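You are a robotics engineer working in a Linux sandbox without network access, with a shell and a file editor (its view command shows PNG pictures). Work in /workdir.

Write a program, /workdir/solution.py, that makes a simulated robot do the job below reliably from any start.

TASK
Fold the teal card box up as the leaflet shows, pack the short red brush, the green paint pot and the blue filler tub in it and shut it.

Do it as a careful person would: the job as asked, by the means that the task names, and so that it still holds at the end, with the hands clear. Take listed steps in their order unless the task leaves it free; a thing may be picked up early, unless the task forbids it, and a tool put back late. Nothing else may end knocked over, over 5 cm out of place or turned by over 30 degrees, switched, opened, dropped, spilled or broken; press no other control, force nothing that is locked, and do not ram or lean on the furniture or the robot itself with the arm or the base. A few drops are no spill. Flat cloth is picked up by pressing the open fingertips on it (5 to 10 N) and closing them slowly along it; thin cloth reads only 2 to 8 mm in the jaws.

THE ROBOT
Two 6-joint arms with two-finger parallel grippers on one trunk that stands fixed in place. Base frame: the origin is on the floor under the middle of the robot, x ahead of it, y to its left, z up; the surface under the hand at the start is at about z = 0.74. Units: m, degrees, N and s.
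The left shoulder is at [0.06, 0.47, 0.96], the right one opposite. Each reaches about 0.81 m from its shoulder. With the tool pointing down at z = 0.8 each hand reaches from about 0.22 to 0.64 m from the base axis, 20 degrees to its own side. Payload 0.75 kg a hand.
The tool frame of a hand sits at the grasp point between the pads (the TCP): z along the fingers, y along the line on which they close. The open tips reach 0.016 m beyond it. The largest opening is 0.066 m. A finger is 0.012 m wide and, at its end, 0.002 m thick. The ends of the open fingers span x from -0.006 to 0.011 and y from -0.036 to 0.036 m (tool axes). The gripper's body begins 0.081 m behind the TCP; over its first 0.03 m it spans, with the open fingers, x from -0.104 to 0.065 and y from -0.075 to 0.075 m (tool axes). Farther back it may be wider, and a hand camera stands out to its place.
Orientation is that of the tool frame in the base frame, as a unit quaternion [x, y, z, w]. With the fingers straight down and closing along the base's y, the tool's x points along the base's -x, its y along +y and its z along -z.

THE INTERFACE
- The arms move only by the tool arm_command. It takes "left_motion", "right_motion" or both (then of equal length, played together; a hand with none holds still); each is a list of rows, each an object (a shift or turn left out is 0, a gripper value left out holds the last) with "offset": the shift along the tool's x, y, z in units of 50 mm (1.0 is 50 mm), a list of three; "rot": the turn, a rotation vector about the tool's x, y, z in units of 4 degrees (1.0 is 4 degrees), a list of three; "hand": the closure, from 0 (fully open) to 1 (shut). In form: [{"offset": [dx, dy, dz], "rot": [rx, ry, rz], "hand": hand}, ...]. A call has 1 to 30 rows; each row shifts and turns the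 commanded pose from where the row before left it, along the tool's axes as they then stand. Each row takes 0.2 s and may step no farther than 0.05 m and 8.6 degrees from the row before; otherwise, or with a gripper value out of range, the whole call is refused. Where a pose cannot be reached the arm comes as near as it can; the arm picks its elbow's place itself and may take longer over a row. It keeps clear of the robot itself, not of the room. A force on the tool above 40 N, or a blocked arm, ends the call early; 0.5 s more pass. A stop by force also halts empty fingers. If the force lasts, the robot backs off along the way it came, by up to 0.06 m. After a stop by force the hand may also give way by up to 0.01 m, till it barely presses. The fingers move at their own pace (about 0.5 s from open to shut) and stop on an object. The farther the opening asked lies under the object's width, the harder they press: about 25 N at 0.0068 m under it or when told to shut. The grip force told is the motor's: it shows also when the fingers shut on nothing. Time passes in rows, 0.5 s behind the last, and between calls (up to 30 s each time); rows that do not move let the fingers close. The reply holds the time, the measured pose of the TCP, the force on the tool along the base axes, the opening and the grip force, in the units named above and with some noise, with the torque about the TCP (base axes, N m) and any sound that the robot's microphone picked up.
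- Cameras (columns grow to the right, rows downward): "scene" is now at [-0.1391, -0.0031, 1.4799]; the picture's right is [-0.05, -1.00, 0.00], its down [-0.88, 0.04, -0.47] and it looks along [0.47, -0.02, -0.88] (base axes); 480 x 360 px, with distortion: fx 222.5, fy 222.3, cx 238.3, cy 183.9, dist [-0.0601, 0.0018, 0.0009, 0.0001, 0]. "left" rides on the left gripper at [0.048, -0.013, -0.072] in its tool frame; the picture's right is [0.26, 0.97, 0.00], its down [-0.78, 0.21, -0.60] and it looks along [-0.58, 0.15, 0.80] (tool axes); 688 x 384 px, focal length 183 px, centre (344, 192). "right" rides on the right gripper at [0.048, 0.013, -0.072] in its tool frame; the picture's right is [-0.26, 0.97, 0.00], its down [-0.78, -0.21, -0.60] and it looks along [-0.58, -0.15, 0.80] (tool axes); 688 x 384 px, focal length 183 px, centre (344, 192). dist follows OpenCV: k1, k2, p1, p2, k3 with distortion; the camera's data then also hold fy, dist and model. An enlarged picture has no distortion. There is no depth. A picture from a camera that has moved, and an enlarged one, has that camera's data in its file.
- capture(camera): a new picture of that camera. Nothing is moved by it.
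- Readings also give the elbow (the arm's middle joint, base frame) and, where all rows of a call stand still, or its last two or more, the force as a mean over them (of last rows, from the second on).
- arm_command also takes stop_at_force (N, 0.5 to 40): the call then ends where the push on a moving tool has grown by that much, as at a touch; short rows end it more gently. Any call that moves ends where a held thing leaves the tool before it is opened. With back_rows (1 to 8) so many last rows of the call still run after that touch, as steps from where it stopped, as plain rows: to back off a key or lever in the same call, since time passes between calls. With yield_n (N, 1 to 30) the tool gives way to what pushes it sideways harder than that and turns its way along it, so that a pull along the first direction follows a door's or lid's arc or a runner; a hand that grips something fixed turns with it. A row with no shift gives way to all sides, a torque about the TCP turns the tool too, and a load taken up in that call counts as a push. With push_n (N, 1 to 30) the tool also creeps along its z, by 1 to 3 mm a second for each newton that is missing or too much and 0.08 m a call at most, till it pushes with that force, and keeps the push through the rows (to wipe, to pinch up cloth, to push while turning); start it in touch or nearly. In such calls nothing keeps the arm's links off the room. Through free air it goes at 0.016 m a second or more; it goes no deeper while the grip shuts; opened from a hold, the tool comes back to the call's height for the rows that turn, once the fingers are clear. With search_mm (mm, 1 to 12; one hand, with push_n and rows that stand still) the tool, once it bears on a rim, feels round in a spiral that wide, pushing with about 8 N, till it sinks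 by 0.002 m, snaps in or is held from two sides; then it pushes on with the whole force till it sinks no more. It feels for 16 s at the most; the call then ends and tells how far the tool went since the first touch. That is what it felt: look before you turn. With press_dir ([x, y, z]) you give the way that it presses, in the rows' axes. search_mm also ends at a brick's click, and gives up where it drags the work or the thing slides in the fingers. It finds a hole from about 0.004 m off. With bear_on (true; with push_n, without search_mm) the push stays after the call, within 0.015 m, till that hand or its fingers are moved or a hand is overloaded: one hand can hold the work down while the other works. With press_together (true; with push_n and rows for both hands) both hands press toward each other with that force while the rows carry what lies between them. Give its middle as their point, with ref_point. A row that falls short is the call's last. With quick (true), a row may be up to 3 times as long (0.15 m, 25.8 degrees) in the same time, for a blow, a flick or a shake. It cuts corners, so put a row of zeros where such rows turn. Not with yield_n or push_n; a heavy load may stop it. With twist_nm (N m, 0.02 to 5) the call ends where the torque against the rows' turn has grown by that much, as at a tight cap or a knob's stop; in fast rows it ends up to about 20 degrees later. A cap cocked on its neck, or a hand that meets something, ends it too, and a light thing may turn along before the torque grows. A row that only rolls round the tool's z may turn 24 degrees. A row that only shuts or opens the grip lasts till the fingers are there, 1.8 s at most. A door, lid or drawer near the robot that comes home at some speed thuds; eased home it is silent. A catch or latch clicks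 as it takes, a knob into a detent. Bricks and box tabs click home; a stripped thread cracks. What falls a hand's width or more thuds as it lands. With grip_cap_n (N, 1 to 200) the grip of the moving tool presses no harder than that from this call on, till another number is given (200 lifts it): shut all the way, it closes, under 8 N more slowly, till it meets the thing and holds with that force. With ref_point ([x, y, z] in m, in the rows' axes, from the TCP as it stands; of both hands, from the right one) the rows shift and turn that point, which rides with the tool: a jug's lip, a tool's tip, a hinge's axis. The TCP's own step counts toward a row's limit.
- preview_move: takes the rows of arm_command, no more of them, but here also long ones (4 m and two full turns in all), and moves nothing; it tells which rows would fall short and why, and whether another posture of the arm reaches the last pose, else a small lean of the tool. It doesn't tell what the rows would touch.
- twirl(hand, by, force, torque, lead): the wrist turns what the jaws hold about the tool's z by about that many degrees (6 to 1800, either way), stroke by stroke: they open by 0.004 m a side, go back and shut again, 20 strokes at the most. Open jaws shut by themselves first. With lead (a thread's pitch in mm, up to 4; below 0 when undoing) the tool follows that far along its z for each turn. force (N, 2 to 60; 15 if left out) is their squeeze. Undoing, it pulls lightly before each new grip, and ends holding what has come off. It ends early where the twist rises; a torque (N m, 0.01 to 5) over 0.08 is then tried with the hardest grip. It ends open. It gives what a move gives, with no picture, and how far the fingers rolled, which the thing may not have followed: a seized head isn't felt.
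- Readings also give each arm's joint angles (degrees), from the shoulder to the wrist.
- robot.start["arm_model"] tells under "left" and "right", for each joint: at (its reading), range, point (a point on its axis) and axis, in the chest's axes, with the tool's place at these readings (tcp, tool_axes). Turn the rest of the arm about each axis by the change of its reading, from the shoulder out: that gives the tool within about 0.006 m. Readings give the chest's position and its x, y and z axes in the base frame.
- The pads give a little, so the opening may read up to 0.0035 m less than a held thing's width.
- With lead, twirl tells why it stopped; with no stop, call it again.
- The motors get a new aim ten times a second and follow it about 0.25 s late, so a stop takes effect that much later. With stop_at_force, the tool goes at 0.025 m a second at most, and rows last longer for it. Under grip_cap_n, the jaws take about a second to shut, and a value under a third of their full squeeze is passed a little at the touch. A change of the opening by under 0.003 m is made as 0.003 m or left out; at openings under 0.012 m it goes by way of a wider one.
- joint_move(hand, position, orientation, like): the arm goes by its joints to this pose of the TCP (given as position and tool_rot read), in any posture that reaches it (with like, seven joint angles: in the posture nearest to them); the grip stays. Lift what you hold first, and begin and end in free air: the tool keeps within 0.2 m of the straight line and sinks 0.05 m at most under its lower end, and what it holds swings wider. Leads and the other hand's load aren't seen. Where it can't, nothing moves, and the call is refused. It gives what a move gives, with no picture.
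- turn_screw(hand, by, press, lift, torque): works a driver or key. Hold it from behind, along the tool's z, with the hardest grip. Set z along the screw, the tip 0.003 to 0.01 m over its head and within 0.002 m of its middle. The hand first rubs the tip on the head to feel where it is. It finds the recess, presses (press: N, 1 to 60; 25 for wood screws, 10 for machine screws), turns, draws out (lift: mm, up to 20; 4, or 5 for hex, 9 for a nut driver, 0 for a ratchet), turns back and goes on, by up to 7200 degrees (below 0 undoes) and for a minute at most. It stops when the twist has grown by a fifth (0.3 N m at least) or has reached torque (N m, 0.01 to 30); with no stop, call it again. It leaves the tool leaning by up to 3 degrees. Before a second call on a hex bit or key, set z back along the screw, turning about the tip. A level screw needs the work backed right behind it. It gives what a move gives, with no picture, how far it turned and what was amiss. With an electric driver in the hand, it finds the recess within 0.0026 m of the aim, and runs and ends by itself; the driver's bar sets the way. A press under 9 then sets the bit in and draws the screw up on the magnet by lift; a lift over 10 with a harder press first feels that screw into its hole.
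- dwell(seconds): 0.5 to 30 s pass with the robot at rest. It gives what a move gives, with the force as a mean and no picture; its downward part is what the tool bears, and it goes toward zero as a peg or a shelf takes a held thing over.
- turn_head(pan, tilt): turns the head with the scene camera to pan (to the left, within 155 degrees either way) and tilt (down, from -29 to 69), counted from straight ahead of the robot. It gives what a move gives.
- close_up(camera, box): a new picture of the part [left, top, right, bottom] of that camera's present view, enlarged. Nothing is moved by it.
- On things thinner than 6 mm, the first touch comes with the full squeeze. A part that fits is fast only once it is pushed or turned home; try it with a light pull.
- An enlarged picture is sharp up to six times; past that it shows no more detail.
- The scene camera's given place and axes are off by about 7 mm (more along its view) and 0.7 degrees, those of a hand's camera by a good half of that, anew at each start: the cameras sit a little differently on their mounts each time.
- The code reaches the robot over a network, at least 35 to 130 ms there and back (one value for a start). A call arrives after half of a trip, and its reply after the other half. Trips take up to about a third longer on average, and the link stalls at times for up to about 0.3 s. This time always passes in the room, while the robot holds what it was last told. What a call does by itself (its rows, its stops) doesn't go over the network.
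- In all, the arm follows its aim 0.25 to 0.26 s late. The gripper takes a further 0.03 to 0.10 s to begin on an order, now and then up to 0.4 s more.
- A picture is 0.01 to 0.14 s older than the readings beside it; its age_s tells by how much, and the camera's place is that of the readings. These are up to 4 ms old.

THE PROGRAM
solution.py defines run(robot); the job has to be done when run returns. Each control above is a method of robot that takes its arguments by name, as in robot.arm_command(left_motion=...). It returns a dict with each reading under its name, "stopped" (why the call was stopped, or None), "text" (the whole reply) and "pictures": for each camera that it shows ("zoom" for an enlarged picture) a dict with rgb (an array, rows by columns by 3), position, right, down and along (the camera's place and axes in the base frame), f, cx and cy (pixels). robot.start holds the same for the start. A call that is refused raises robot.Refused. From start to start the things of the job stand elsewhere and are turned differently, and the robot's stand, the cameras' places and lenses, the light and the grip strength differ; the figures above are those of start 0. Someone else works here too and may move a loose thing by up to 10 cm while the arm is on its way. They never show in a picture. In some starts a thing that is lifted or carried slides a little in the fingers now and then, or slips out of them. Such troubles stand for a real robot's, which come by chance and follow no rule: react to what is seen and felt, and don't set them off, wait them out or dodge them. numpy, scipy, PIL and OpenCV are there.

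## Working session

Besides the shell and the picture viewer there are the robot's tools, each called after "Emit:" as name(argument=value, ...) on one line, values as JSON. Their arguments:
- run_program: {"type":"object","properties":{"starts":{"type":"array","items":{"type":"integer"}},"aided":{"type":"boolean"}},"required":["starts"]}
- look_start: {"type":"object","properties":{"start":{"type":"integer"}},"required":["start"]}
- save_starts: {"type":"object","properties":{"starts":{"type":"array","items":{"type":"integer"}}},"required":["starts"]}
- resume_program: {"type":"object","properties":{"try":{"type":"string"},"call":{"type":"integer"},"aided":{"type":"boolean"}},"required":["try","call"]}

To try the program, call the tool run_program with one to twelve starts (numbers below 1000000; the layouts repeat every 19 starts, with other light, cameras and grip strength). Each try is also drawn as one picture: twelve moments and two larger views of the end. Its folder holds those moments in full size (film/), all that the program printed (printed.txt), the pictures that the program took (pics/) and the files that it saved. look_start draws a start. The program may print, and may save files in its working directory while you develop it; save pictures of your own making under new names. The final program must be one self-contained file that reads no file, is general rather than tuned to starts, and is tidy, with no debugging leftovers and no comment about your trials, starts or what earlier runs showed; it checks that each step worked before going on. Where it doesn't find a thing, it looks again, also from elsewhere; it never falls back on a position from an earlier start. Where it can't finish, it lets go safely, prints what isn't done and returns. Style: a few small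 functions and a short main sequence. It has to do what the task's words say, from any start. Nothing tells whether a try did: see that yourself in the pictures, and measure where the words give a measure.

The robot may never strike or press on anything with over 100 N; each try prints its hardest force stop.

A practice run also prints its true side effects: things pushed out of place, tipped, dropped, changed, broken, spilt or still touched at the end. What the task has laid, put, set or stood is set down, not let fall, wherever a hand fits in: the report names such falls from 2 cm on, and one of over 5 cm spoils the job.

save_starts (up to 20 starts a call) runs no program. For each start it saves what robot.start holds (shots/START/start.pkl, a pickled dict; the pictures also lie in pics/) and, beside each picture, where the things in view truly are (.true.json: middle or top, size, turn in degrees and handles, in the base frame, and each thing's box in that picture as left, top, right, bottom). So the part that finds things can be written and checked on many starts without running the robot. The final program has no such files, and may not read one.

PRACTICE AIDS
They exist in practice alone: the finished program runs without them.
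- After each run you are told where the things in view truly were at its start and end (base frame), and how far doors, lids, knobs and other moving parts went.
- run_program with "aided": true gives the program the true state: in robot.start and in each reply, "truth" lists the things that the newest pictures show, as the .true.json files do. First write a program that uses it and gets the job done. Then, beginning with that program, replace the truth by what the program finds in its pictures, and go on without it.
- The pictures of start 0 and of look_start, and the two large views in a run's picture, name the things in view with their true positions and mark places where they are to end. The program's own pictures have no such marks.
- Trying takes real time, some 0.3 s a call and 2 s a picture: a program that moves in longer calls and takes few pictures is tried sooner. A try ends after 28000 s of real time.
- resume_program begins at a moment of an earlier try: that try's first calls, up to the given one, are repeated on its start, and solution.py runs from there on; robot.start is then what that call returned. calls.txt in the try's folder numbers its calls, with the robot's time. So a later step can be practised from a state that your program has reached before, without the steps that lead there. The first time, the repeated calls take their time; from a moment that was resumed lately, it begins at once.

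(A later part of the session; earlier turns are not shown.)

```bash
cd /workdir && wc -l src/* && cat src/a_geo.py src/b_box.py src/c_vis.py
```

```text
  112 src/a_geo.py
  114 src/b_box.py
  235 src/c_vis.py
  244 src/d_arm.py
  132 src/e_look.py
  395 src/f_ops.py
  218 src/g_job.py
  106 src/x_dev.py
 1556 total
from contextlib import suppress

import cv2
import numpy as np
from scipy.ndimage import map_coordinates
from scipy.optimize import least_squares
from scipy.spatial import ConvexHull
from scipy.spatial.transform import Rotation


class Trouble(Exception):
    """A move or a step did not come off."""


# ---------------------------------------------------------------- geometry (mm, degrees)

TABLE = 740.0
X, Y, Z = np.eye(3)


def cos(degrees):
    return np.cos(np.radians(degrees))


def sin(degrees):
    return np.sin(np.radians(degrees))


def unit(v):
    return np.asarray(v, float) / np.linalg.norm(v, axis=-1, keepdims=True)


def heading(v):
    return np.degrees(np.arctan2(v[1], v[0]))


def turn(axis, degrees):
    return Rotation.from_rotvec(np.asarray(axis, float) * np.radians(degrees)).as_matrix()


def rotvec(R):
    return Rotation.from_matrix(R).as_rotvec(degrees=True)


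def orthonormal(R):
    U, _, V = np.linalg.svd(R)
    return U @ V


def pose(p=(0, 0, 0), R=np.eye(3)):
    T = np.eye(4)
    T[:3, :3], T[:3, 3] = R, p
    return T


def on_table(x, y, yaw=0):
    return pose((x, y, TABLE), turn(Z, yaw))


def about(point, axis, degrees):
    R = turn(axis, degrees)
    return pose(point - R @ np.asarray(point, float), R)


def aim(p, fingers, closing):
    z = unit(fingers)
    y = unit(closing - z * (z @ closing))
    return pose(p, np.array([np.cross(y, z), y, z]).T)


def inv(T):
    return pose(-T[:3, :3].T @ T[:3, 3], T[:3, :3].T)


def apply(T, P):
    return np.asarray(P, float) @ T[:3, :3].T + T[:3, 3]


def nudge(x):
    return pose(x[:3], turn(x[3:6], 1))


def raised(T, height):
    return pose(height * Z) @ T


def difference(A, B):
    return np.r_[B[:3, 3] - A[:3, 3], rotvec(B[:3, :3] @ A[:3, :3].T)]


def distance(A, B):
    return np.linalg.norm(B[:3, 3] - A[:3, 3])


def between(A, B, t):
    d = difference(A, B) * t
    return pose(A[:3, 3] + d[:3], turn(d[3:], 1) @ A[:3, :3])


def line(A, B, step, swing=6):
    n = int(max(distance(A, B) / step, np.linalg.norm(difference(A, B)[3:]) / swing)) + 1
    return [between(A, B, (i + 1) / n) for i in range(n)]


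def keyed(*keys):
    """Rows of numbers running evenly from key to key; each key but the first begins with its count of rows."""
    rows = [np.array(keys[0], float)]
    for count, *key in keys[1:]:
        rows += list(np.linspace(rows[-1], key, count + 1)[1:])
    return rows


# ---------------------------------------------------------------- the box

CARD = 2.8
FAR, NEAR = 'far', 'near'


def panels():
    """Each panel's parent, a point on its crease, the way it extends from there, and its outline in the flat blank."""
    def mirrored(half):
        return half + [(-u, v) for u, v in half[::-1]]

    table = {
        'base': (None, None, None, mirrored([(86.5, 86.5), (86.5, -86.5)])),
        'front wall': ('base', (0, 86.5), (0, 1), mirrored([(88, 131.8), (88, 86.5)])),
        'wall top': ('front wall', (0, 131.8), (0, 1), mirrored([(84, 138.5), (84, 131.8)])),
        'inner wall': ('wall top', (0, 138.5), (0, 1), mirrored(
            [(29.5, 183.5), (31, 186.5), (63.5, 186.5), (65, 183.5), (81.3, 183.5), (84, 138.5)])),
        'back wall': ('base', (0, -86.5), (0, -1), mirrored([(86, -86.5), (86, -131.4)])),
        'lid': ('back wall', (0, -131.4), (0, -1), mirrored([(82.2, -131.4), (82.2, -295)])),
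        'flap': ('lid', (0, -295), (0, -1), mirrored([(77, -295), (65.2, -331.5)]))}
    for where, s in (FAR, 1), (NEAR, -1):
        for name, parent, (u, v), (du, dv), outline in [
                ('side', 'base', (86.5, 0), (1, 0), [(86.5, 85), (131.7, 85), (131.7, -84.5), (86.5, -84.5)]),
                ('front ear', f'{where} side', (86.5, 83.3), (0, 1),
                 [(89.5, 144), (120, 144), (130, 124), (130, 83.3), (89.5, 83.3)]),
                ('back ear', f'{where} side', (86.5, -83), (0, -1),
                 [(89.5, -83), (130, -83), (130, -117), (120, -136), (89.5, -136)]),
                ('wing', 'lid', (81.9, -213), (1, 0),
                 [(81.9, -138), (95, -143.5), (105, -156), (118.6, -179), (118.6, -274), (81.9, -288)])]:
            table[f'{where} {name}'] = parent, (s * u, v), (s * du, dv), [(s * a, b) for a, b in outline][::s]
    return table


PANELS = panels()
SLOTS = [[(30, 83.3), (30, 79), (65.5, 79), (65.5, 83.3)][::-1], [(-30, 83.3), (-30, 79), (-65.5, 79), (-65.5, 83.3)]]


def rim(outline, hole=False):
    """Points along an outline of the flat blank, each with the direction that leads off the card."""
    corners, points = np.array(outline, float), []
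    sense = np.sign(cv2.contourArea(corners.astype(np.float32), True)) * (-1 if hole else 1)
    for a, b in zip(corners, np.roll(corners, -1, 0)):
        t = unit(b - a)
        points += [[*(a + t * s), 0, sense * t[1], -sense * t[0], 0] for s in np.arange(3, np.linalg.norm(b - a) - 2.9, 3)]
    return np.array(points)


RIMS = {name: rim(panel[3]) for name, panel in PANELS.items()}
RIMS['base'] = np.vstack([rim(slot, True) for slot in SLOTS])
HULLS = {name: ConvexHull(panel[3]).equations for name, panel in PANELS.items()}


def family(name):
    return [name] + [member for child, panel in PANELS.items() if panel[0] == name for member in family(child)]


def extent(name):
    """How far a panel reaches from its crease."""
    _, point, way, outline = PANELS[name]
    return ((np.array(outline) - point) @ way).max()


class Box:
    """Where the box stands and how far each crease is bent."""

    def __init__(self, T):
        self.T, self.angle = T, dict.fromkeys(list(PANELS)[1:], 0.0)

    def is_at(self, T, reach, swing):
        return distance(self.T, T) < reach and abs(difference(self.T, T)[5]) < swing

    @staticmethod
    def flat_crease(name):
        _, point, way, _ = PANELS[name]
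        return pose((*point, CARD / 2), np.array([[*way, 0], [-way[1], way[0], 0], Z]).T)

    def crease(self, name):
        """Frame on the crease: x toward the unbent panel, z to the inside of the box."""
        return self.panel(PANELS[name][0]) @ self.flat_crease(name)

    def panel(self, name):
        if name == 'base':
            return self.T
        return self.crease(name) @ pose(R=turn(-Y, self.angle[name])) @ inv(self.flat_crease(name))

    def face(self, name, eye):
        """The frame of that face of a panel which is turned to the eye."""
        T = self.panel(name)
        return T @ pose(CARD * (apply(inv(T), eye)[2] > 0) * Z)

    def outlines(self, eye):
        return [apply(self.face(name, eye), [(u, v, 0) for u, v in panel[3]]) for name, panel in PANELS.items()]

    def covers(self, eye, P, own):
        """Whether a panel other than a point's own lies between the eye and the point."""
        hit = np.zeros(len(P), bool)
        for name, hull in HULLS.items():
            back = inv(self.panel(name))
            start, ends = apply(back, eye) - CARD / 2 * Z, apply(back, P) - CARD / 2 * Z
            share = start[2] / (start[2] - ends[:, 2] + 1e-9)
            through = (start + share[:, None] * (ends - start))[:, :2]
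            hit |= (own != name) & (share > 0) & (share < 1) & ((through @ hull[:, :2].T + hull[:, 2]).max(1) < 0)
        return hit

    def edges(self, eye, names=tuple(PANELS), cut=False):
        """Visible points where the teal faces end, or on the brown cut, with the ways off the card and along it."""
        parts, own = [], []
        for name in names:
            T, points = self.panel(name) @ pose(CARD / 2 * Z) if cut else self.face(name, eye), RIMS[name]
            parts.append([apply(T, points[:, :3]), points[:, 3:] @ T[:3, :3].T, np.cross(points[:, 3:], Z) @ T[:3, :3].T])
            own += [name] * len(points)
        edges = np.concatenate(parts, 1)
        return edges[:, ~self.covers(eye, edges[0], np.array(own))]

# ---------------------------------------------------------------- pictures

def tint(rgb):
    teal = rgb[..., 1:].mean(-1) - rgb[..., 0]
    return teal / (teal + 2 * rgb[..., 0] + 20)


class Picture:
    def __init__(self, data, correction=np.eye(4)):
        axes = orthonormal(np.array([data['right'], data['down'], data['along']]).T)
        self.T = pose(np.array(data['position']) * 1000, axes) @ correction
        self.f = np.array([data['f'], data.get('fy', data['f'])])
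        self.c = np.array([data['cx'], data['cy']]) - 0.5
        self.k = data.get('dist', [0, 0])
        self.rgb = cv2.GaussianBlur(data['rgb'].astype(np.float32), (0, 0), 0.8)
        self.teal = self.rgb[..., 1:].mean(-1) - self.rgb[..., 0]
        self.tint = tint(self.rgb)

    def pixel(self, P, T=None):
        P = apply(inv(self.T if T is None else T), P)
        x = P[..., :2] / np.maximum(P[..., 2:], 1)
        r = np.minimum((x ** 2).sum(-1, keepdims=True), 3)
        return x * (1 + self.k[0] * r + self.k[1] * r * r) * self.f + self.c

    def inside(self, p, margin=4):
        h, w = self.teal.shape
        return (p[..., 0] > margin) & (p[..., 0] < w - 1 - margin) & (p[..., 1] > margin) & (p[..., 1] < h - 1 - margin)

    def across(self, edges, T=None):
        """Pixels of edge points, and the unit steps in the picture that lead off the card."""
        P, off, along = edges
        p = self.pixel(P, T)
        t = unit(self.pixel(P + along, T) - p + 1e-9)
        n = np.stack([-t[:, 1], t[:, 0]], 1)
        return p, n * np.sign(((self.pixel(P + off, T) - p) * n).sum(1))[:, None]


def sample(image, p):
    return map_coordinates(image, [p[..., 1], p[..., 0]], order=1, mode='nearest')


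def teal_ends(pic, T, edges, reach):
    """For each edge point, the place within reach (pixels) where the teal ends most sharply."""
    p, n = pic.across(edges, T)
    s = np.arange(-reach - 2, reach + 2.1, 0.5)
    path = p[:, None] + s[:, None] * n[:, None]
    teal, hue = sample(pic.teal, path), sample(pic.tint, path)
    drop = (teal[:, :-4] - teal[:, 4:]) * (hue[:, :-4] > 0.16)
    i, k = np.arange(len(p)), drop.argmax(1).clip(1, len(s) - 6)
    a, b, c = drop[i, k - 1], drop[i, k], drop[i, k + 1]
    off = s[k + 2] + 0.25 * (a - c) / np.minimum(a - 2 * b + c, -1e-6)
    ok = pic.inside(p) & (apply(inv(T), edges[0])[:, 2] > 30) & (abs(off) < reach + 0.5)
    ok &= (b > 8) & (hue[i, k] - hue[i, k + 4] > 0.08)
    if reach > 5:
        ok &= sample(pic.tint, p + (off + 5)[:, None] * n) < 0.1
    return ok, p + off[:, None] * n, n


def fit_edges(pic, camera, count, edges, reaches):
    """The numbers x for which camera(x) sees the edges where the picture has them, their information, and the hits."""
    x = np.zeros(count)
    for reach in reaches:
        ok, found, n = teal_ends(pic, camera(x), edges, reach)
        if ok.sum() < 25:
            return None

        def miss(x):
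            return ((pic.pixel(edges[0, ok], camera(x)) - found[ok]) * n[ok]).sum(1)
        for _ in range(4):
            r = miss(x)
            J = np.stack([(miss(x + e * 0.01) - r) / 0.01 for e in np.eye(count)], 1)
            w = 1 / (1 + (r / (reach / 5 + 0.1)) ** 2)
            information = J.T @ (J * w[:, None])
            x = x - np.linalg.solve(information + np.eye(count) * reach * 0.01, J.T @ (w * r))
    return x, information, abs(r) < 1


def locate_camera(pic, T, blank, reaches):
    """The camera's pose and its information matrix from a view of the flat blank, starting at a guess T."""
    edges = blank.edges(T[:3, 3])
    edges = edges[:, ~blank.covers(T[:3, 3], edges[0] + 3 * edges[1] - 2 * Z, '') | (abs(apply(inv(blank.T), edges[0])[:, 1] - 81) < 3)]
    fit = fit_edges(pic, lambda x: T @ nudge(x), 6, edges, reaches)
    return (T @ nudge(fit[0]), fit[1], fit[2].sum()) if fit and fit[2].mean() > 0.75 and fit[2].sum() > 115 else None


def plan(pic, centre, half, height=0, step=3):
    """A picture laid onto a level plane: the points of a square grid, and their colours."""
    ticks = np.arange(-(half // step), half // step + 1) * step
    points = np.stack(np.broadcast_arrays(centre[0] + ticks[:, None], centre[1] + ticks, TABLE + height), -1)
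    return points, cv2.remap(pic.rgb, pic.pixel(points).astype(np.float32), None, cv2.INTER_LINEAR)


def bare(rgb):
    """Where the light wood of the table shows."""
    light = 3 * rgb[..., 1] - 2 * rgb[..., 2]
    return (light > 0.7 * np.percentile(light[rgb[..., 1] > 0], 85)) & (tint(rgb) < 0.1)


def card_or_table(rgb):
    """1 for card, -1 for table, and next to nothing for what may hide either."""
    return np.clip((tint(rgb) - 0.1) / 0.1, -0.1, 1) - 0.9 * bare(rgb).astype(np.float32)


def fill(shape, polygons):
    mask = np.zeros(shape, np.float32)
    for polygon in polygons:
        cv2.fillPoly(mask, [np.round(polygon * 16).astype(np.int32)], 1, shift=4)
    return mask


def search_box(pic, box, reach, turns):
    """The pose within reach and turns of the expected one at which the box's silhouette covers the most card."""
    step, half, eye, expected = 4, 380, pic.T[:3, 3], box.T
    points, rgb = plan(pic, expected[:3, 3], half + reach, 0, step)
    evidence, middle, best = card_or_table(rgb), points[half // step:-(half // step), half // step:-(half // step)], None
    for degrees in turns:
        box.T = expected @ pose(R=turn(Z, degrees))
        shadows = [eye + (P - eye) * (TABLE - eye[2]) / (P[:, 2:] - eye[2]) for P in box.outlines(eye)]
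        template = fill((2 * half // step + 1,) * 2, [(P - expected[:3, 3] + half)[:, 1::-1] / step for P in shadows])
        scores = cv2.matchTemplate(evidence, template, cv2.TM_CCORR) / template.sum()
        if best is None or scores.max() > best[0]:
            best = scores.max(), pose(middle.reshape(-1, 3)[scores.argmax()], box.T[:3, :3])
    box.T = expected
    return best[1]


def refine_box(pic, box, guess):
    """How many edge points agree with the picture, and at which pose near a guess they do."""
    def moved(x):
        return guess @ nudge([x[0], x[1], 0, 0, 0, x[2]])
    expected, box.T = box.T, guess
    edges, box.T = box.edges(pic.T[:3, 3]), expected
    fit = fit_edges(pic, lambda x: guess @ inv(moved(x)) @ pic.T, 3, edges, (7, 5, 3, 2, 2))
    return (fit[2].sum(), moved(fit[0])) if fit else (0, guess)


def locate_box(pic, box, reach, swing):
    """Put the box where the picture shows it, within a reach and swing of where it was; False if it doesn't show."""
    coarse = search_box(pic, box, reach, range(-swing, swing + 1, 3))
    near, *far = (refine_box(pic, box, guess) for guess in [box.T] + [coarse @ pose(v * Y) for v in (0, -6, 6)])
    hits, T = max([near] + [fit for fit in far if 0.95 * fit[0] > near[0]], key=lambda fit: fit[0])
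    if hits >= 60:
        box.T = T
    return hits >= 60


def measure(pic, box, name, angles, margin=15):
    """Set a crease to the angle at which silhouette and cut edges fit best, if that beats the expected one by a margin."""
    eye, evidence = pic.T[:3, 3], card_or_table(pic.rgb)
    lines = np.clip(cv2.morphologyEx(pic.tint, cv2.MORPH_BLACKHAT, np.ones((7, 7))) / 0.15 - 0.25, -0.25, 1)
    scale = (pic.f[0] / np.linalg.norm(box.T[:3, 3] - eye)) ** 2
    angles, scores = [box.angle[name], *angles], []
    for box.angle[name] in angles:
        P, off, _ = box.edges(eye, family(name), cut=True)
        facing = np.clip((unit(eye - P) * off).sum(1), 0, 1)
        covered = (evidence * fill(evidence.shape, [pic.pixel(P) for P in box.outlines(eye)])).sum() / scale
        scores.append(covered + 16 * facing @ sample(lines, pic.pixel(P)))
    scores[0] += margin
    box.angle[name] = angles[np.argmax(scores)]


def table_edges(pic):
    """How near to the robot and how far to its left the table is seen to reach."""
    points, rgb = plan(pic, (400, 280), 220)
    x, y, wood = points[:, 0, 0], points[0, :, 1], bare(rgb) | (tint(rgb) > 0.2)
    near = x[np.argmax(wood[:, y < 260].mean(1) > 0.5)] + 8
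    return near, y[wood[(x > near) & (x < near + 200)].mean(0) > 0.4].max() - 5


# ---------------------------------------------------------------- the things to pack

def blobs(image, least):
    """The masks of the patches that stand out at one of several levels and have at least so many pixels."""
    for level in 0.3, 0.5, 0.7:
        mask = cv2.morphologyEx((image > level).astype(np.uint8), cv2.MORPH_OPEN, np.ones((5, 5)))
        _, labels, stats, _ = cv2.connectedComponentsWithStats(mask)
        for label in 1 + np.flatnonzero(stats[1:, cv2.CC_STAT_AREA] > least):
            yield labels == label


class Thing:
    """One of the things to pack: its size, the colour that marks it and its place in the box."""

    def __init__(self, name, length, width, height, place, colour):
        self.name, self.length, self.width, self.height, self.place, self.colour = name, length, width, height, place, colour
        self.long, self.opening, self.T, self.set_down = length > width, min(width + 22, 66), None, False

    def hold(self, nod):
        """The pose of the fingertips that hold it, in its own frame."""
        return pose((12 if self.long else 16) * Z, turn(-Y, nod)) @ DOWN @ pose(8 * Z)

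    def spine(self, T):
        """Points whose circles of the thing's width make up its outline."""
        return apply(T, np.outer(np.linspace(-0.5, 0.5, 7) * (self.length - self.width), X))[:, :2]

    def low_parts(self, T, nod=0):
        """Where the open fingers come down beside it and, with a hand that leans far, the hand's camera."""
        return apply(T, [(x, s * (self.opening / 2 + 3), 0) for s in (-1, 1) for x in (0, -90 * (nod > 30))])[:, None, :2]

    def find(self, pic, around, half):
        """Where in a square the thing stands, judged by its coloured lid or handle; None if that isn't seen."""
        step, long = 1.5, self.long
        points, rgb = plan(pic, around, half, self.height - 5, step)
        member = np.clip(self.colour(*np.moveaxis(np.log(rgb + 8), -1, 0)), 0, 1)
        wanted, found = np.array([19, 60] if long else [self.width] * 2), []
        for blob in blobs(member, 600 / step ** 2):
            spread, axes = np.linalg.eigh(np.cov(points[blob][:, :2].T))
            misfit = abs(np.log(np.sqrt(spread * (12 if long else 16)) / wanted)).max()
            found.append((misfit - member[blob].mean() / 3, points[blob].mean(0), heading(axes[:, 1]) * long))
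        if not found or min(f[0] for f in found) > 0.15:
            return None
        _, middle, yaw = min(found, key=lambda f: f[0])
        if not long:
            return on_table(*middle[:2])
        ways = [on_table(*middle[:2], yaw + flip) for flip in (0, 180)]
        return max(ways, key=lambda T: self.ferrule(pic, T)) @ pose(27 * X)

    @staticmethod
    def ferrule(pic, T):
        """How clearly a grey strip beyond the handle's end stands out from its surroundings, and is no other thing."""
        def strip(image, y):
            return sample(image, pic.pixel(apply(T, [(x, y, 11) for x in range(38, 84, 2)])))
        red, green, blue = np.moveaxis(np.log(pic.rgb + 8), -1, 0)
        contrast = np.minimum(*(abs(strip(blue - red, 0) - strip(blue - red, y)) for y in (-24, 24)))
        coloured = strip(green - red, 0) > 0.15
        return contrast[:8] @ ~coloured[:8] - 0.1 * coloured.sum()


def things():
    return [Thing('red brush', 119, 24, 17, (0, -42), lambda r, g, b: (r - np.maximum(g, b)) / 0.4 - 2 * abs(g - b)),
            Thing('blue tub', 50, 50, 28, (36, 16), lambda r, g, b: np.minimum(b - g - 0.12, g - r) / 0.25),
            Thing('green pot', 42, 42, 34, (-36, 16),
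                  lambda r, g, b: np.min([g - r - 0.03, 0.42 - (g - r), 2 * (g - b) + 0.08, g - 4.3], 0) / 0.18)]
```

```bash
cd /workdir && cat src/d_arm.py src/e_look.py
```

```text
# ---------------------------------------------------------------- arms

TIP = pose((2.5, 0, 16))
DOWN = aim((0, 0, 0), -Z, Y)
JOINTS = [0, 1, 3, 4, 5, 6]
STIFFNESS = np.array([1.35, 4.7, 3.5, 0.55, 2.1, 0.4])


class Step:
    """A pose of the fingertips, the opening, the force exerted at a point of the hand, and a twist (N mm)."""

    def __init__(self, T, gap=None, force=(0, 0, 0), at=(0, 0, 0), twist=(0, 0, 0)):
        self.T, self.gap = T, gap
        self.force, self.at, self.twist = np.array([force, at, twist], float)


class Arm:
    """An arm with a model of its soft joints and of how far their readings are off."""

    def __init__(self, robot, name):
        self.robot, self.name, self.side = robot, name, 1 if name == 'left' else -1
        model, chest = robot.start['arm_model'][name], np.array(robot.start['chest position'])
        self.at, self.range = np.array(model['at'])[JOINTS], np.array(model['range'])[JOINTS]
        self.points, self.axes = (np.array(model['point'])[JOINTS] + chest) * 1000, unit(np.array(model['axis'])[JOINTS])
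        self.home = pose((model['tcp'] + chest) * 1000, orthonormal(np.array(model['tool_axes']).T)) @ TIP
        self.error, self.lead, self.views, self.clicks, self.overloads = np.zeros(12), np.zeros(6), [], 0, 0
        self.read(robot.start)
        self.aimed = self.q
        self.lose_command()
        self.mount, self.mount_found = inv(self.told) @ Picture(robot.start['pictures'][name]).T, False

    def chain(self, q):
        T, points, axes = np.eye(4), [], []
        for point, axis, angle in zip(self.points, self.axes, q - self.at):
            points.append(apply(T, point))
            axes.append(T[:3, :3] @ axis)
            T = T @ about(point, axis, angle)
        return T @ self.home, np.array(points), np.array(axes)

    def solve(self, T, q):
        for _ in range(40):
            F, points, axes = self.chain(q)
            e = difference(F, T) * [1, 1, 1, 3, 3, 3]
            if np.linalg.norm(e) < 0.02:
                break
            J = np.vstack([np.cross(axes, F[:3, 3] - points).T * np.pi / 180, 3 * axes.T])
            step = np.linalg.solve(J.T @ J + 1e-3 * np.eye(6), J.T @ e)
            q = np.clip(q + step / max(1, abs(step).max() / 20), *self.range.T)
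        return q, np.linalg.norm(e)

    def base(self, error):
        return about(np.array([350.0, 0, TABLE]), np.r_[error[9:11], 0], 1) @ pose(error[6:9])

    def true_pose(self, q, error=None):
        error = self.error if error is None else error
        return self.base(error) @ self.chain(q + error[:6])[0]

    def joints_for(self, T, q):
        q, miss = self.solve(inv(self.base(self.error)) @ T, q + self.error[:6])
        if miss > 1:
            raise Trouble(f'the {self.name} hand cannot reach {T[:3, 3].round()}')
        return q - self.error[:6]

    def posture(self, T):
        """Joints for a pose, with the elbow up and the wrist bent down."""
        swing = -self.side * heading(T[:3, 3] - 216 * T[:3, 2] - self.points[0])
        roll = (swing + self.side * (heading(T[:3, 1]) - 90) + 180) % 360 - 180
        return self.joints_for(T, np.array([swing, 15, 85, 0, 75, roll]))

    def overreach(self, T):
        """How much farther from the shoulder than is good a pose puts the wrist."""
        return max(0, np.linalg.norm(T[:3, 3] - 216 * T[:3, 2] - self.points[1]) - 580)

    def read(self, reply):
        def get(key):
            return np.array(reply[f'{self.name}_{key}'])
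        self.told = pose(get('position') * 1000, Rotation.from_quat(get('tool_rot')).as_matrix()) @ TIP
        self.q = self.solve(self.told, get('joint angles')[JOINTS])[0]
        self.gap, self.grip = get('finger_gap') * 1000, get('grip_force')
        self.clicks += str(reply.get('heard')).count('click')

    def lose_command(self):
        """Estimate the commanded pose, which a stop leaves unknown."""
        self.command, self.drift = self.chain(self.q - 0.85 * self.slack(self.q)[0])[0], np.inf

    @property
    def T(self):
        return self.true_pose(self.q)

    @property
    def goal(self):
        return self.true_pose(self.aimed)

    def slack(self, q):
        """How far each joint sags under the arm's weight, and how far it trails for friction."""
        F, p, axes = self.chain(q)
        hand = F[:3, 3] - 130 * F[:3, 2]

        def lever(j, point):
            return np.cross(point - p[j], -Z) @ axes[j] / 100
        shoulder = 0.8 * lever(1, (p[1] + p[2]) / 2) + 0.8 * lever(1, (p[2] + p[4]) / 2) + lever(1, hand)
        sag = np.array([0, 0.07 + 0.137 * shoulder, 0.4, 0.6 * lever(3, hand), 0.06 + 0.43 * lever(4, hand), 0])
        return sag, np.array([0.33, 0.2 + 0.06 * abs(shoulder), 0.48, 0.25, 0.2, 0.35])

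    def command_for(self, step):
        """The pose to ask for, so that the soft joints come to the step's pose and exert its force."""
        q = self.joints_for(step.T, self.aimed)
        self.lead, self.aimed = np.clip(self.lead + (q - self.aimed) * 12, -1, 1), q
        sag, play = self.slack(q)
        F, points, axes = self.chain(q)
        torque = (np.cross(axes, apply(F, step.at) - points) @ step.force + axes @ step.twist) / 1000
        return self.chain(np.clip(q - sag + play * self.lead + torque / STIFFNESS, *self.range.T))[0]

    def rows_to(self, command, gap, count):
        start, rows = self.command @ inv(TIP), []
        poses = [between(start, command @ inv(TIP), i / count) for i in range(count + 1)]
        for A, B in zip(poses, poses[1:]):
            shift = inv(A) @ B
            rows.append({'offset': list(shift[:3, 3] / 50), 'rot': list(rotvec(shift[:3, :3]) / 4)})
            if gap is not None:
                rows[-1]['hand'] = float(np.clip(1 - gap / 66, 0, 1))
        self.command, self.drift = command, self.drift + count
        return rows

    def follow(self, steps):
        play({self: steps})

    def go(self, *poses, gap=None, step=25):
        poses = [self.goal, *poses]
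        self.follow([Step(T, gap) for A, B in zip(poses, poses[1:]) for T in line(A, B, step)])

    def route(self, T, gap=None, height=75):
        """Up to a height over the table, across by the joints, and down to the pose."""
        def lifted(P):
            return raised(P, max(0, TABLE + height - P[2, 3]))
        up, over = lifted(self.goal), lifted(T)
        start, end = self.joints_for(up, self.aimed), self.posture(over)
        count = int(max(abs(end - start).max() / 7, distance(up, over) / 35)) + 2
        across = [lifted(self.true_pose(q)) for q in np.linspace(start, end, count)[1:]]
        return [Step(P) for P in line(self.goal, up, 20)] + [Step(P, gap) for P in across + line(over, T, 20)]

    def travel(self, T, gap=None, height=75):
        self.follow(self.route(T, gap, height))

    def way_out(self):
        """Stop pressing, open a little, and back out along the fingers."""
        return [Step(self.goal, max(self.gap, 30))] * 3 + [Step(self.goal @ pose(-h * Z)) for h in (4, 12, 25, 45)]

    def withdraw(self):
        self.follow(self.way_out())

    def jump(self, T):
        """Go to a pose by the joints, after which the commanded pose is known again."""
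        q = self.posture(T)
        tcp = self.chain(q)[0] @ inv(TIP)
        self.read(self.robot.joint_move(hand=self.name, position=list(tcp[:3, 3] / 1000), like=list(np.insert(q, 2, 0)),
                                        orientation=list(Rotation.from_matrix(tcp[:3, :3]).as_quat())))
        self.aimed, self.command, self.drift = q, tcp @ TIP, 0

    def picture(self):
        pic = Picture(self.robot.capture(camera=self.name)['pictures'][self.name])
        pic.T = self.T @ self.mount
        return pic

    def find_mount(self):
        """Correct the hand camera's place by the corners of the fingertips, seen against the card."""
        pic = Picture(self.robot.close_up(camera=self.name, box=[244, 110, 444, 222])['pictures']['zoom'])
        dark = np.all([image < share * np.median(image[:, 280:400]) for image, share in ((pic.teal, 0.55), (pic.rgb[..., 1], 0.85))], 0)
        labels = cv2.connectedComponents(cv2.morphologyEx(dark.astype(np.uint8), cv2.MORPH_OPEN, np.ones((3, 3))))[1]
        corners, found = np.array([[x, y * self.gap / 2, 0] for y in (-1, 1) for x in (5, -5)]), []
        for sign in -1, 1:
            column, row = pic.pixel(np.array([0, sign * (self.gap / 2 + 2), -14]), self.mount).astype(int).clip(30)
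            patch = labels[row - 30:row + 30, column - 30:column + 30]
            if not patch.any():
                return
            points = np.argwhere(labels == np.bincount(patch[patch > 0]).argmax())[:, ::-1]
            for across, down in ((1, -0.7), (1, 0.28)) if sign != self.side else ((0.5, -0.8), (1, -0.15)):
                reach = points @ unit([-sign * across, down])
                found.append(points[reach > reach.max() - 0.7].mean(0))
        fit = least_squares(lambda x: (pic.pixel(corners, pose(x) @ self.mount) - found).ravel(), np.zeros(3), loss='soft_l1')
        print(self.name, 'mount', fit.x.round(1), fit.fun.round(1))  #dev
        if abs(fit.fun).max() < 7 and np.linalg.norm(fit.x) < 14:
            self.mount, self.mount_found = pose(fit.x) @ self.mount, True

    def calibrate(self, blank):
        """Learn where the hand truly is from its camera's view of the flat blank."""
        pic = self.picture()
        fit = locate_camera(pic, pic.T, blank, (30, 20, 12, 8, 5, 3, 2, 2))
        if fit:
            spread = np.linalg.inv(fit[1]) * 6 + np.diag([0.4, 0.4, 0.4, 0.15, 0.15, 0.15]) ** 2
            self.views.append((self.q, fit[0], np.linalg.cholesky(np.linalg.inv(spread)).T))
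            before = difference(self.T, fit[0] @ inv(self.mount))  #dev
            self.refit()
            print(self.name, 'view', fit[2], before.round(1), difference(self.T, fit[0] @ inv(self.mount)).round(1))  #dev
        else: print(self.name, 'view FAILED')  #dev

    def refit(self):
        """Fit the joints' errors and the base's to the views, leaving out those that disagree with the rest."""
        prior = np.array([1.5, 1, 1, 2.5, 2.5, 2.5, 10, 10, 10, 0.5, 0.5, 1])

        def miss(error):
            out = [error / prior]
            for q, camera, weight in self.views:
                D = inv(self.true_pose(q, error) @ self.mount) @ camera
                out.append(weight @ np.r_[D[:3, 3], rotvec(D[:3, :3])])
            return np.concatenate(out)
        self.error = least_squares(miss, np.zeros(12), loss='soft_l1', f_scale=2).x
        gaps = [distance(self.true_pose(q) @ self.mount, camera) for q, camera, _ in self.views]
        if max(gaps, default=0) > 7:
            print('DROPPED view', gaps)  #dev
            del self.views[np.argmax(gaps)]
            self.refit()


def play(paths):
    """Take one arm or both through their steps, in time with each other."""
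    arms, before, length = list(paths), [arm.aimed for arm in paths], max(map(len, paths.values()), default=0)
    try:
        todo = [[(arm.command_for(step), step.gap) for arm, step in zip(arms, steps)]
                for steps in zip(*(path + path[-1:] * (length - len(path)) for path in paths.values()))]
    except Trouble:
        for arm, q in zip(arms, before):
            arm.aimed = q
        raise
    while todo:
        rows, done = [], []
        for i, targets in enumerate(todo):
            count = max(len(line(arm.command @ inv(TIP), T @ inv(TIP), 48, 8.4)) for arm, (T, _) in zip(arms, targets))
            if rows and len(rows) + count > 30:
                break
            rows += zip(*(arm.rows_to(T, gap, count) for arm, (T, gap) in zip(arms, targets)))
            done += [i + 1] * count
        reply = arms[0].robot.arm_command(**{f'{arm.name}_motion': list(part) for arm, part in zip(arms, zip(*rows))})
        stop = reply['stopped'] or 'out of reach' * ('out of reach' in reply['text'])
        for arm in arms:
            arm.read(reply)
            if stop:
                arm.lose_command()
        if stop and 'left the tool' not in stop:
            for arm in arms:
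                arm.aimed, arm.overloads = arm.q, arm.overloads + (f'{arm.name} hand): the force' in stop)
            raise Trouble(f'a move fell short: {stop}')
        todo = todo[done[int(stop.split()[3]) - 1] - 1 if stop else done[-1]:]

# ---------------------------------------------------------------- the workplace

class Workplace:
    """The two arms, and what the cameras have shown of the table, the box and the things."""

    def __init__(self, robot):
        self.robot, self.L, self.R = robot, Arm(robot, 'left'), Arm(robot, 'right')
        self.box, self.things, self.correction = Box(on_table(400, -100)), things(), np.eye(4)
        self.wide = self.near = self.left = None

    def clear_hands(self):
        rest = {arm: pose((300, arm.side * 420, TABLE + 190)) @ DOWN for arm in (self.L, self.R)}
        away = [arm for arm in rest if distance(arm.goal, rest[arm]) > 30]
        with suppress(Trouble):
            play({arm: arm.way_out() for arm in away if arm.goal[2, 3] < TABLE + 45 or self.box.angle['lid'] > 20})
        with suppress(Trouble):
            play({arm: arm.route(rest[arm], height=120) for arm in away})
        if self.L.drift + self.R.drift > 300:
            for arm in rest:
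                arm.jump(rest[arm])

    def ensure(self, what, act, done, tries=5):
        """Do a step, take the hands away and check it; try again if it didn't come off."""
        for _ in range(tries):
            try:
                act()
            except (Trouble, self.robot.Refused) as trouble:
                print(f'{what}: {trouble}')
            with suppress(Trouble, self.robot.Refused):
                self.clear_hands()
                if done():
                    return
        raise Trouble(what)

    def view(self, points, margin):
        """An enlarged picture of the part of the scene that holds the points."""
        p = self.wide.pixel(points)
        middle, half = (p.max(0) + p.min(0)) / 2, max((np.ptp(p, axis=0) + 2 * margin) / [8, 6]) * np.array([4, 3])
        corners = np.clip([middle - half, middle + half], 0, self.wide.teal.shape[::-1])
        reply = self.robot.close_up(camera='scene', box=[int(c) for c in corners.ravel()])
        return Picture(reply['pictures']['zoom'], self.correction)

    def survey(self):
        for pan, tilt in (0, 58), (-25, 58), (25, 58), (0, 42):
            self.robot.turn_head(pan=pan, tilt=tilt)
            self.wide = Picture(self.robot.capture(camera='scene')['pictures']['scene'], self.correction)
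            if locate_box(self.wide, self.box, 300, 180):
                return
        raise Trouble('finding the box')

    def look(self, reach=120):
        """See where the box is now, within a reach of where it should be."""
        for margin in 12, 40, 12:
            before, pic = self.box.T, self.view(np.vstack(self.box.outlines(self.wide.T[:3, 3])), margin)
            if locate_box(pic, self.box, reach, reach // 4) and distance(before, self.box.T) < 40:
                self.seen(before)  #dev
                return pic
        raise Trouble('seeing the box')

    def inspect(self, *names):
        """Find the box with the hands clear and measure some creases; returns the first one's angle."""
        try:
            pic = self.look()
        except Trouble:
            self.survey()
            pic = self.look()
        for name in names:
            measure(pic, self.box, name, np.arange(-51 if 'ear' in name.split() else 0, self.box.angle[name] + 40, 3))
        locate_box(pic, self.box, 12, 3)
        for name in names:
            measure(pic, self.box, name, self.box.angle[name] + np.arange(-6, 7), 0)
        self.measured(names)  #dev
        return self.box.angle[names[0]]

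    def find(self, *wanted):
        """Look for things with the head's camera and, if need be, with the left hand's from several places."""
        pic = self.view([(self.near + x, y, TABLE) for x in (0, 400) for y in (-130, self.left)], 8)
        for thing in wanted:
            T = thing.find(pic, (self.near + 100, 170), 300)
            for y in 300, 150, 0:
                if T is None:
                    self.L.travel(pose((self.near + 80, y, TABLE + 200)) @ DOWN, 66, height=200)
                    T = thing.find(self.L.picture(), (self.near + 100, 170), 300)
            self.clear_hands()
            if T is None:
                raise Trouble(f'finding the {thing.name}')
            thing.T = T
            self.found(thing)  #dev

    def get_bearings(self):
        """Find the box and the table's edges, and level the head's camera by the flat blank."""
        self.clear_hands()
        self.survey()
        pic = self.look()
        fit = locate_camera(pic, pic.T, self.box, (5, 3, 2, 2))
        if fit:
            self.correction = inv(pic.T) @ fit[0]
            self.wide.T = self.wide.T @ self.correction
        self.near, self.left = table_edges(self.wide)
        print('correction', difference(np.eye(4), self.correction), 'edges', self.near, self.left)  #dev

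    def recentre(self):
        """Shift the frame of the head's camera onto the robot's, by what both arms make of the difference."""
        shift = pose((*-(self.L.error[6:8] + self.R.error[6:8]) / 2, 0))
        self.correction = self.correction @ inv(self.wide.T) @ shift @ self.wide.T
        self.wide.T, self.box.T = shift @ self.wide.T, shift @ self.box.T
        self.near, self.left = self.near + shift[0, 3], self.left + shift[1, 3]
        self.gauge = self.gauge if self.gauge is None else self.gauge @ inv(shift)  #dev
        print('recentred', shift[:2, 3], 'edges', self.near, self.left, self.gauge is None or apply(self.gauge, (370, 0, 740)) - (370, 0, 740))  #dev
        for arm in self.L, self.R:
            arm.views = [(q, shift @ camera, weight) for q, camera, weight in arm.views]
            arm.refit()

    def calibrate(self, views, enough):
        """Hold each hand over the flat blank in several postures, until it has enough good views."""
        for arm in self.R, self.L:
            for u, v, z, lean, nod, yaw in views:
                T = pose(apply(self.box.T, (u, arm.side * v, z)), turn((-arm.side * lean, -nod, 0), 1) @ turn(Z, yaw)) @ DOWN
                while arm.overreach(T):
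                    T = pose(10 * unit(arm.points[1] - T[:3, 3]) * [1, 1, 0]) @ T
                arm.travel(T, 66, height=90)
                self.look()
                if not arm.mount_found:
                    arm.find_mount()
                arm.calibrate(self.box)
                if len(arm.views) >= enough:
                    break
            print(arm.name, 'error', arm.error)  #dev
            self.clear_hands()
        self.recentre()
```

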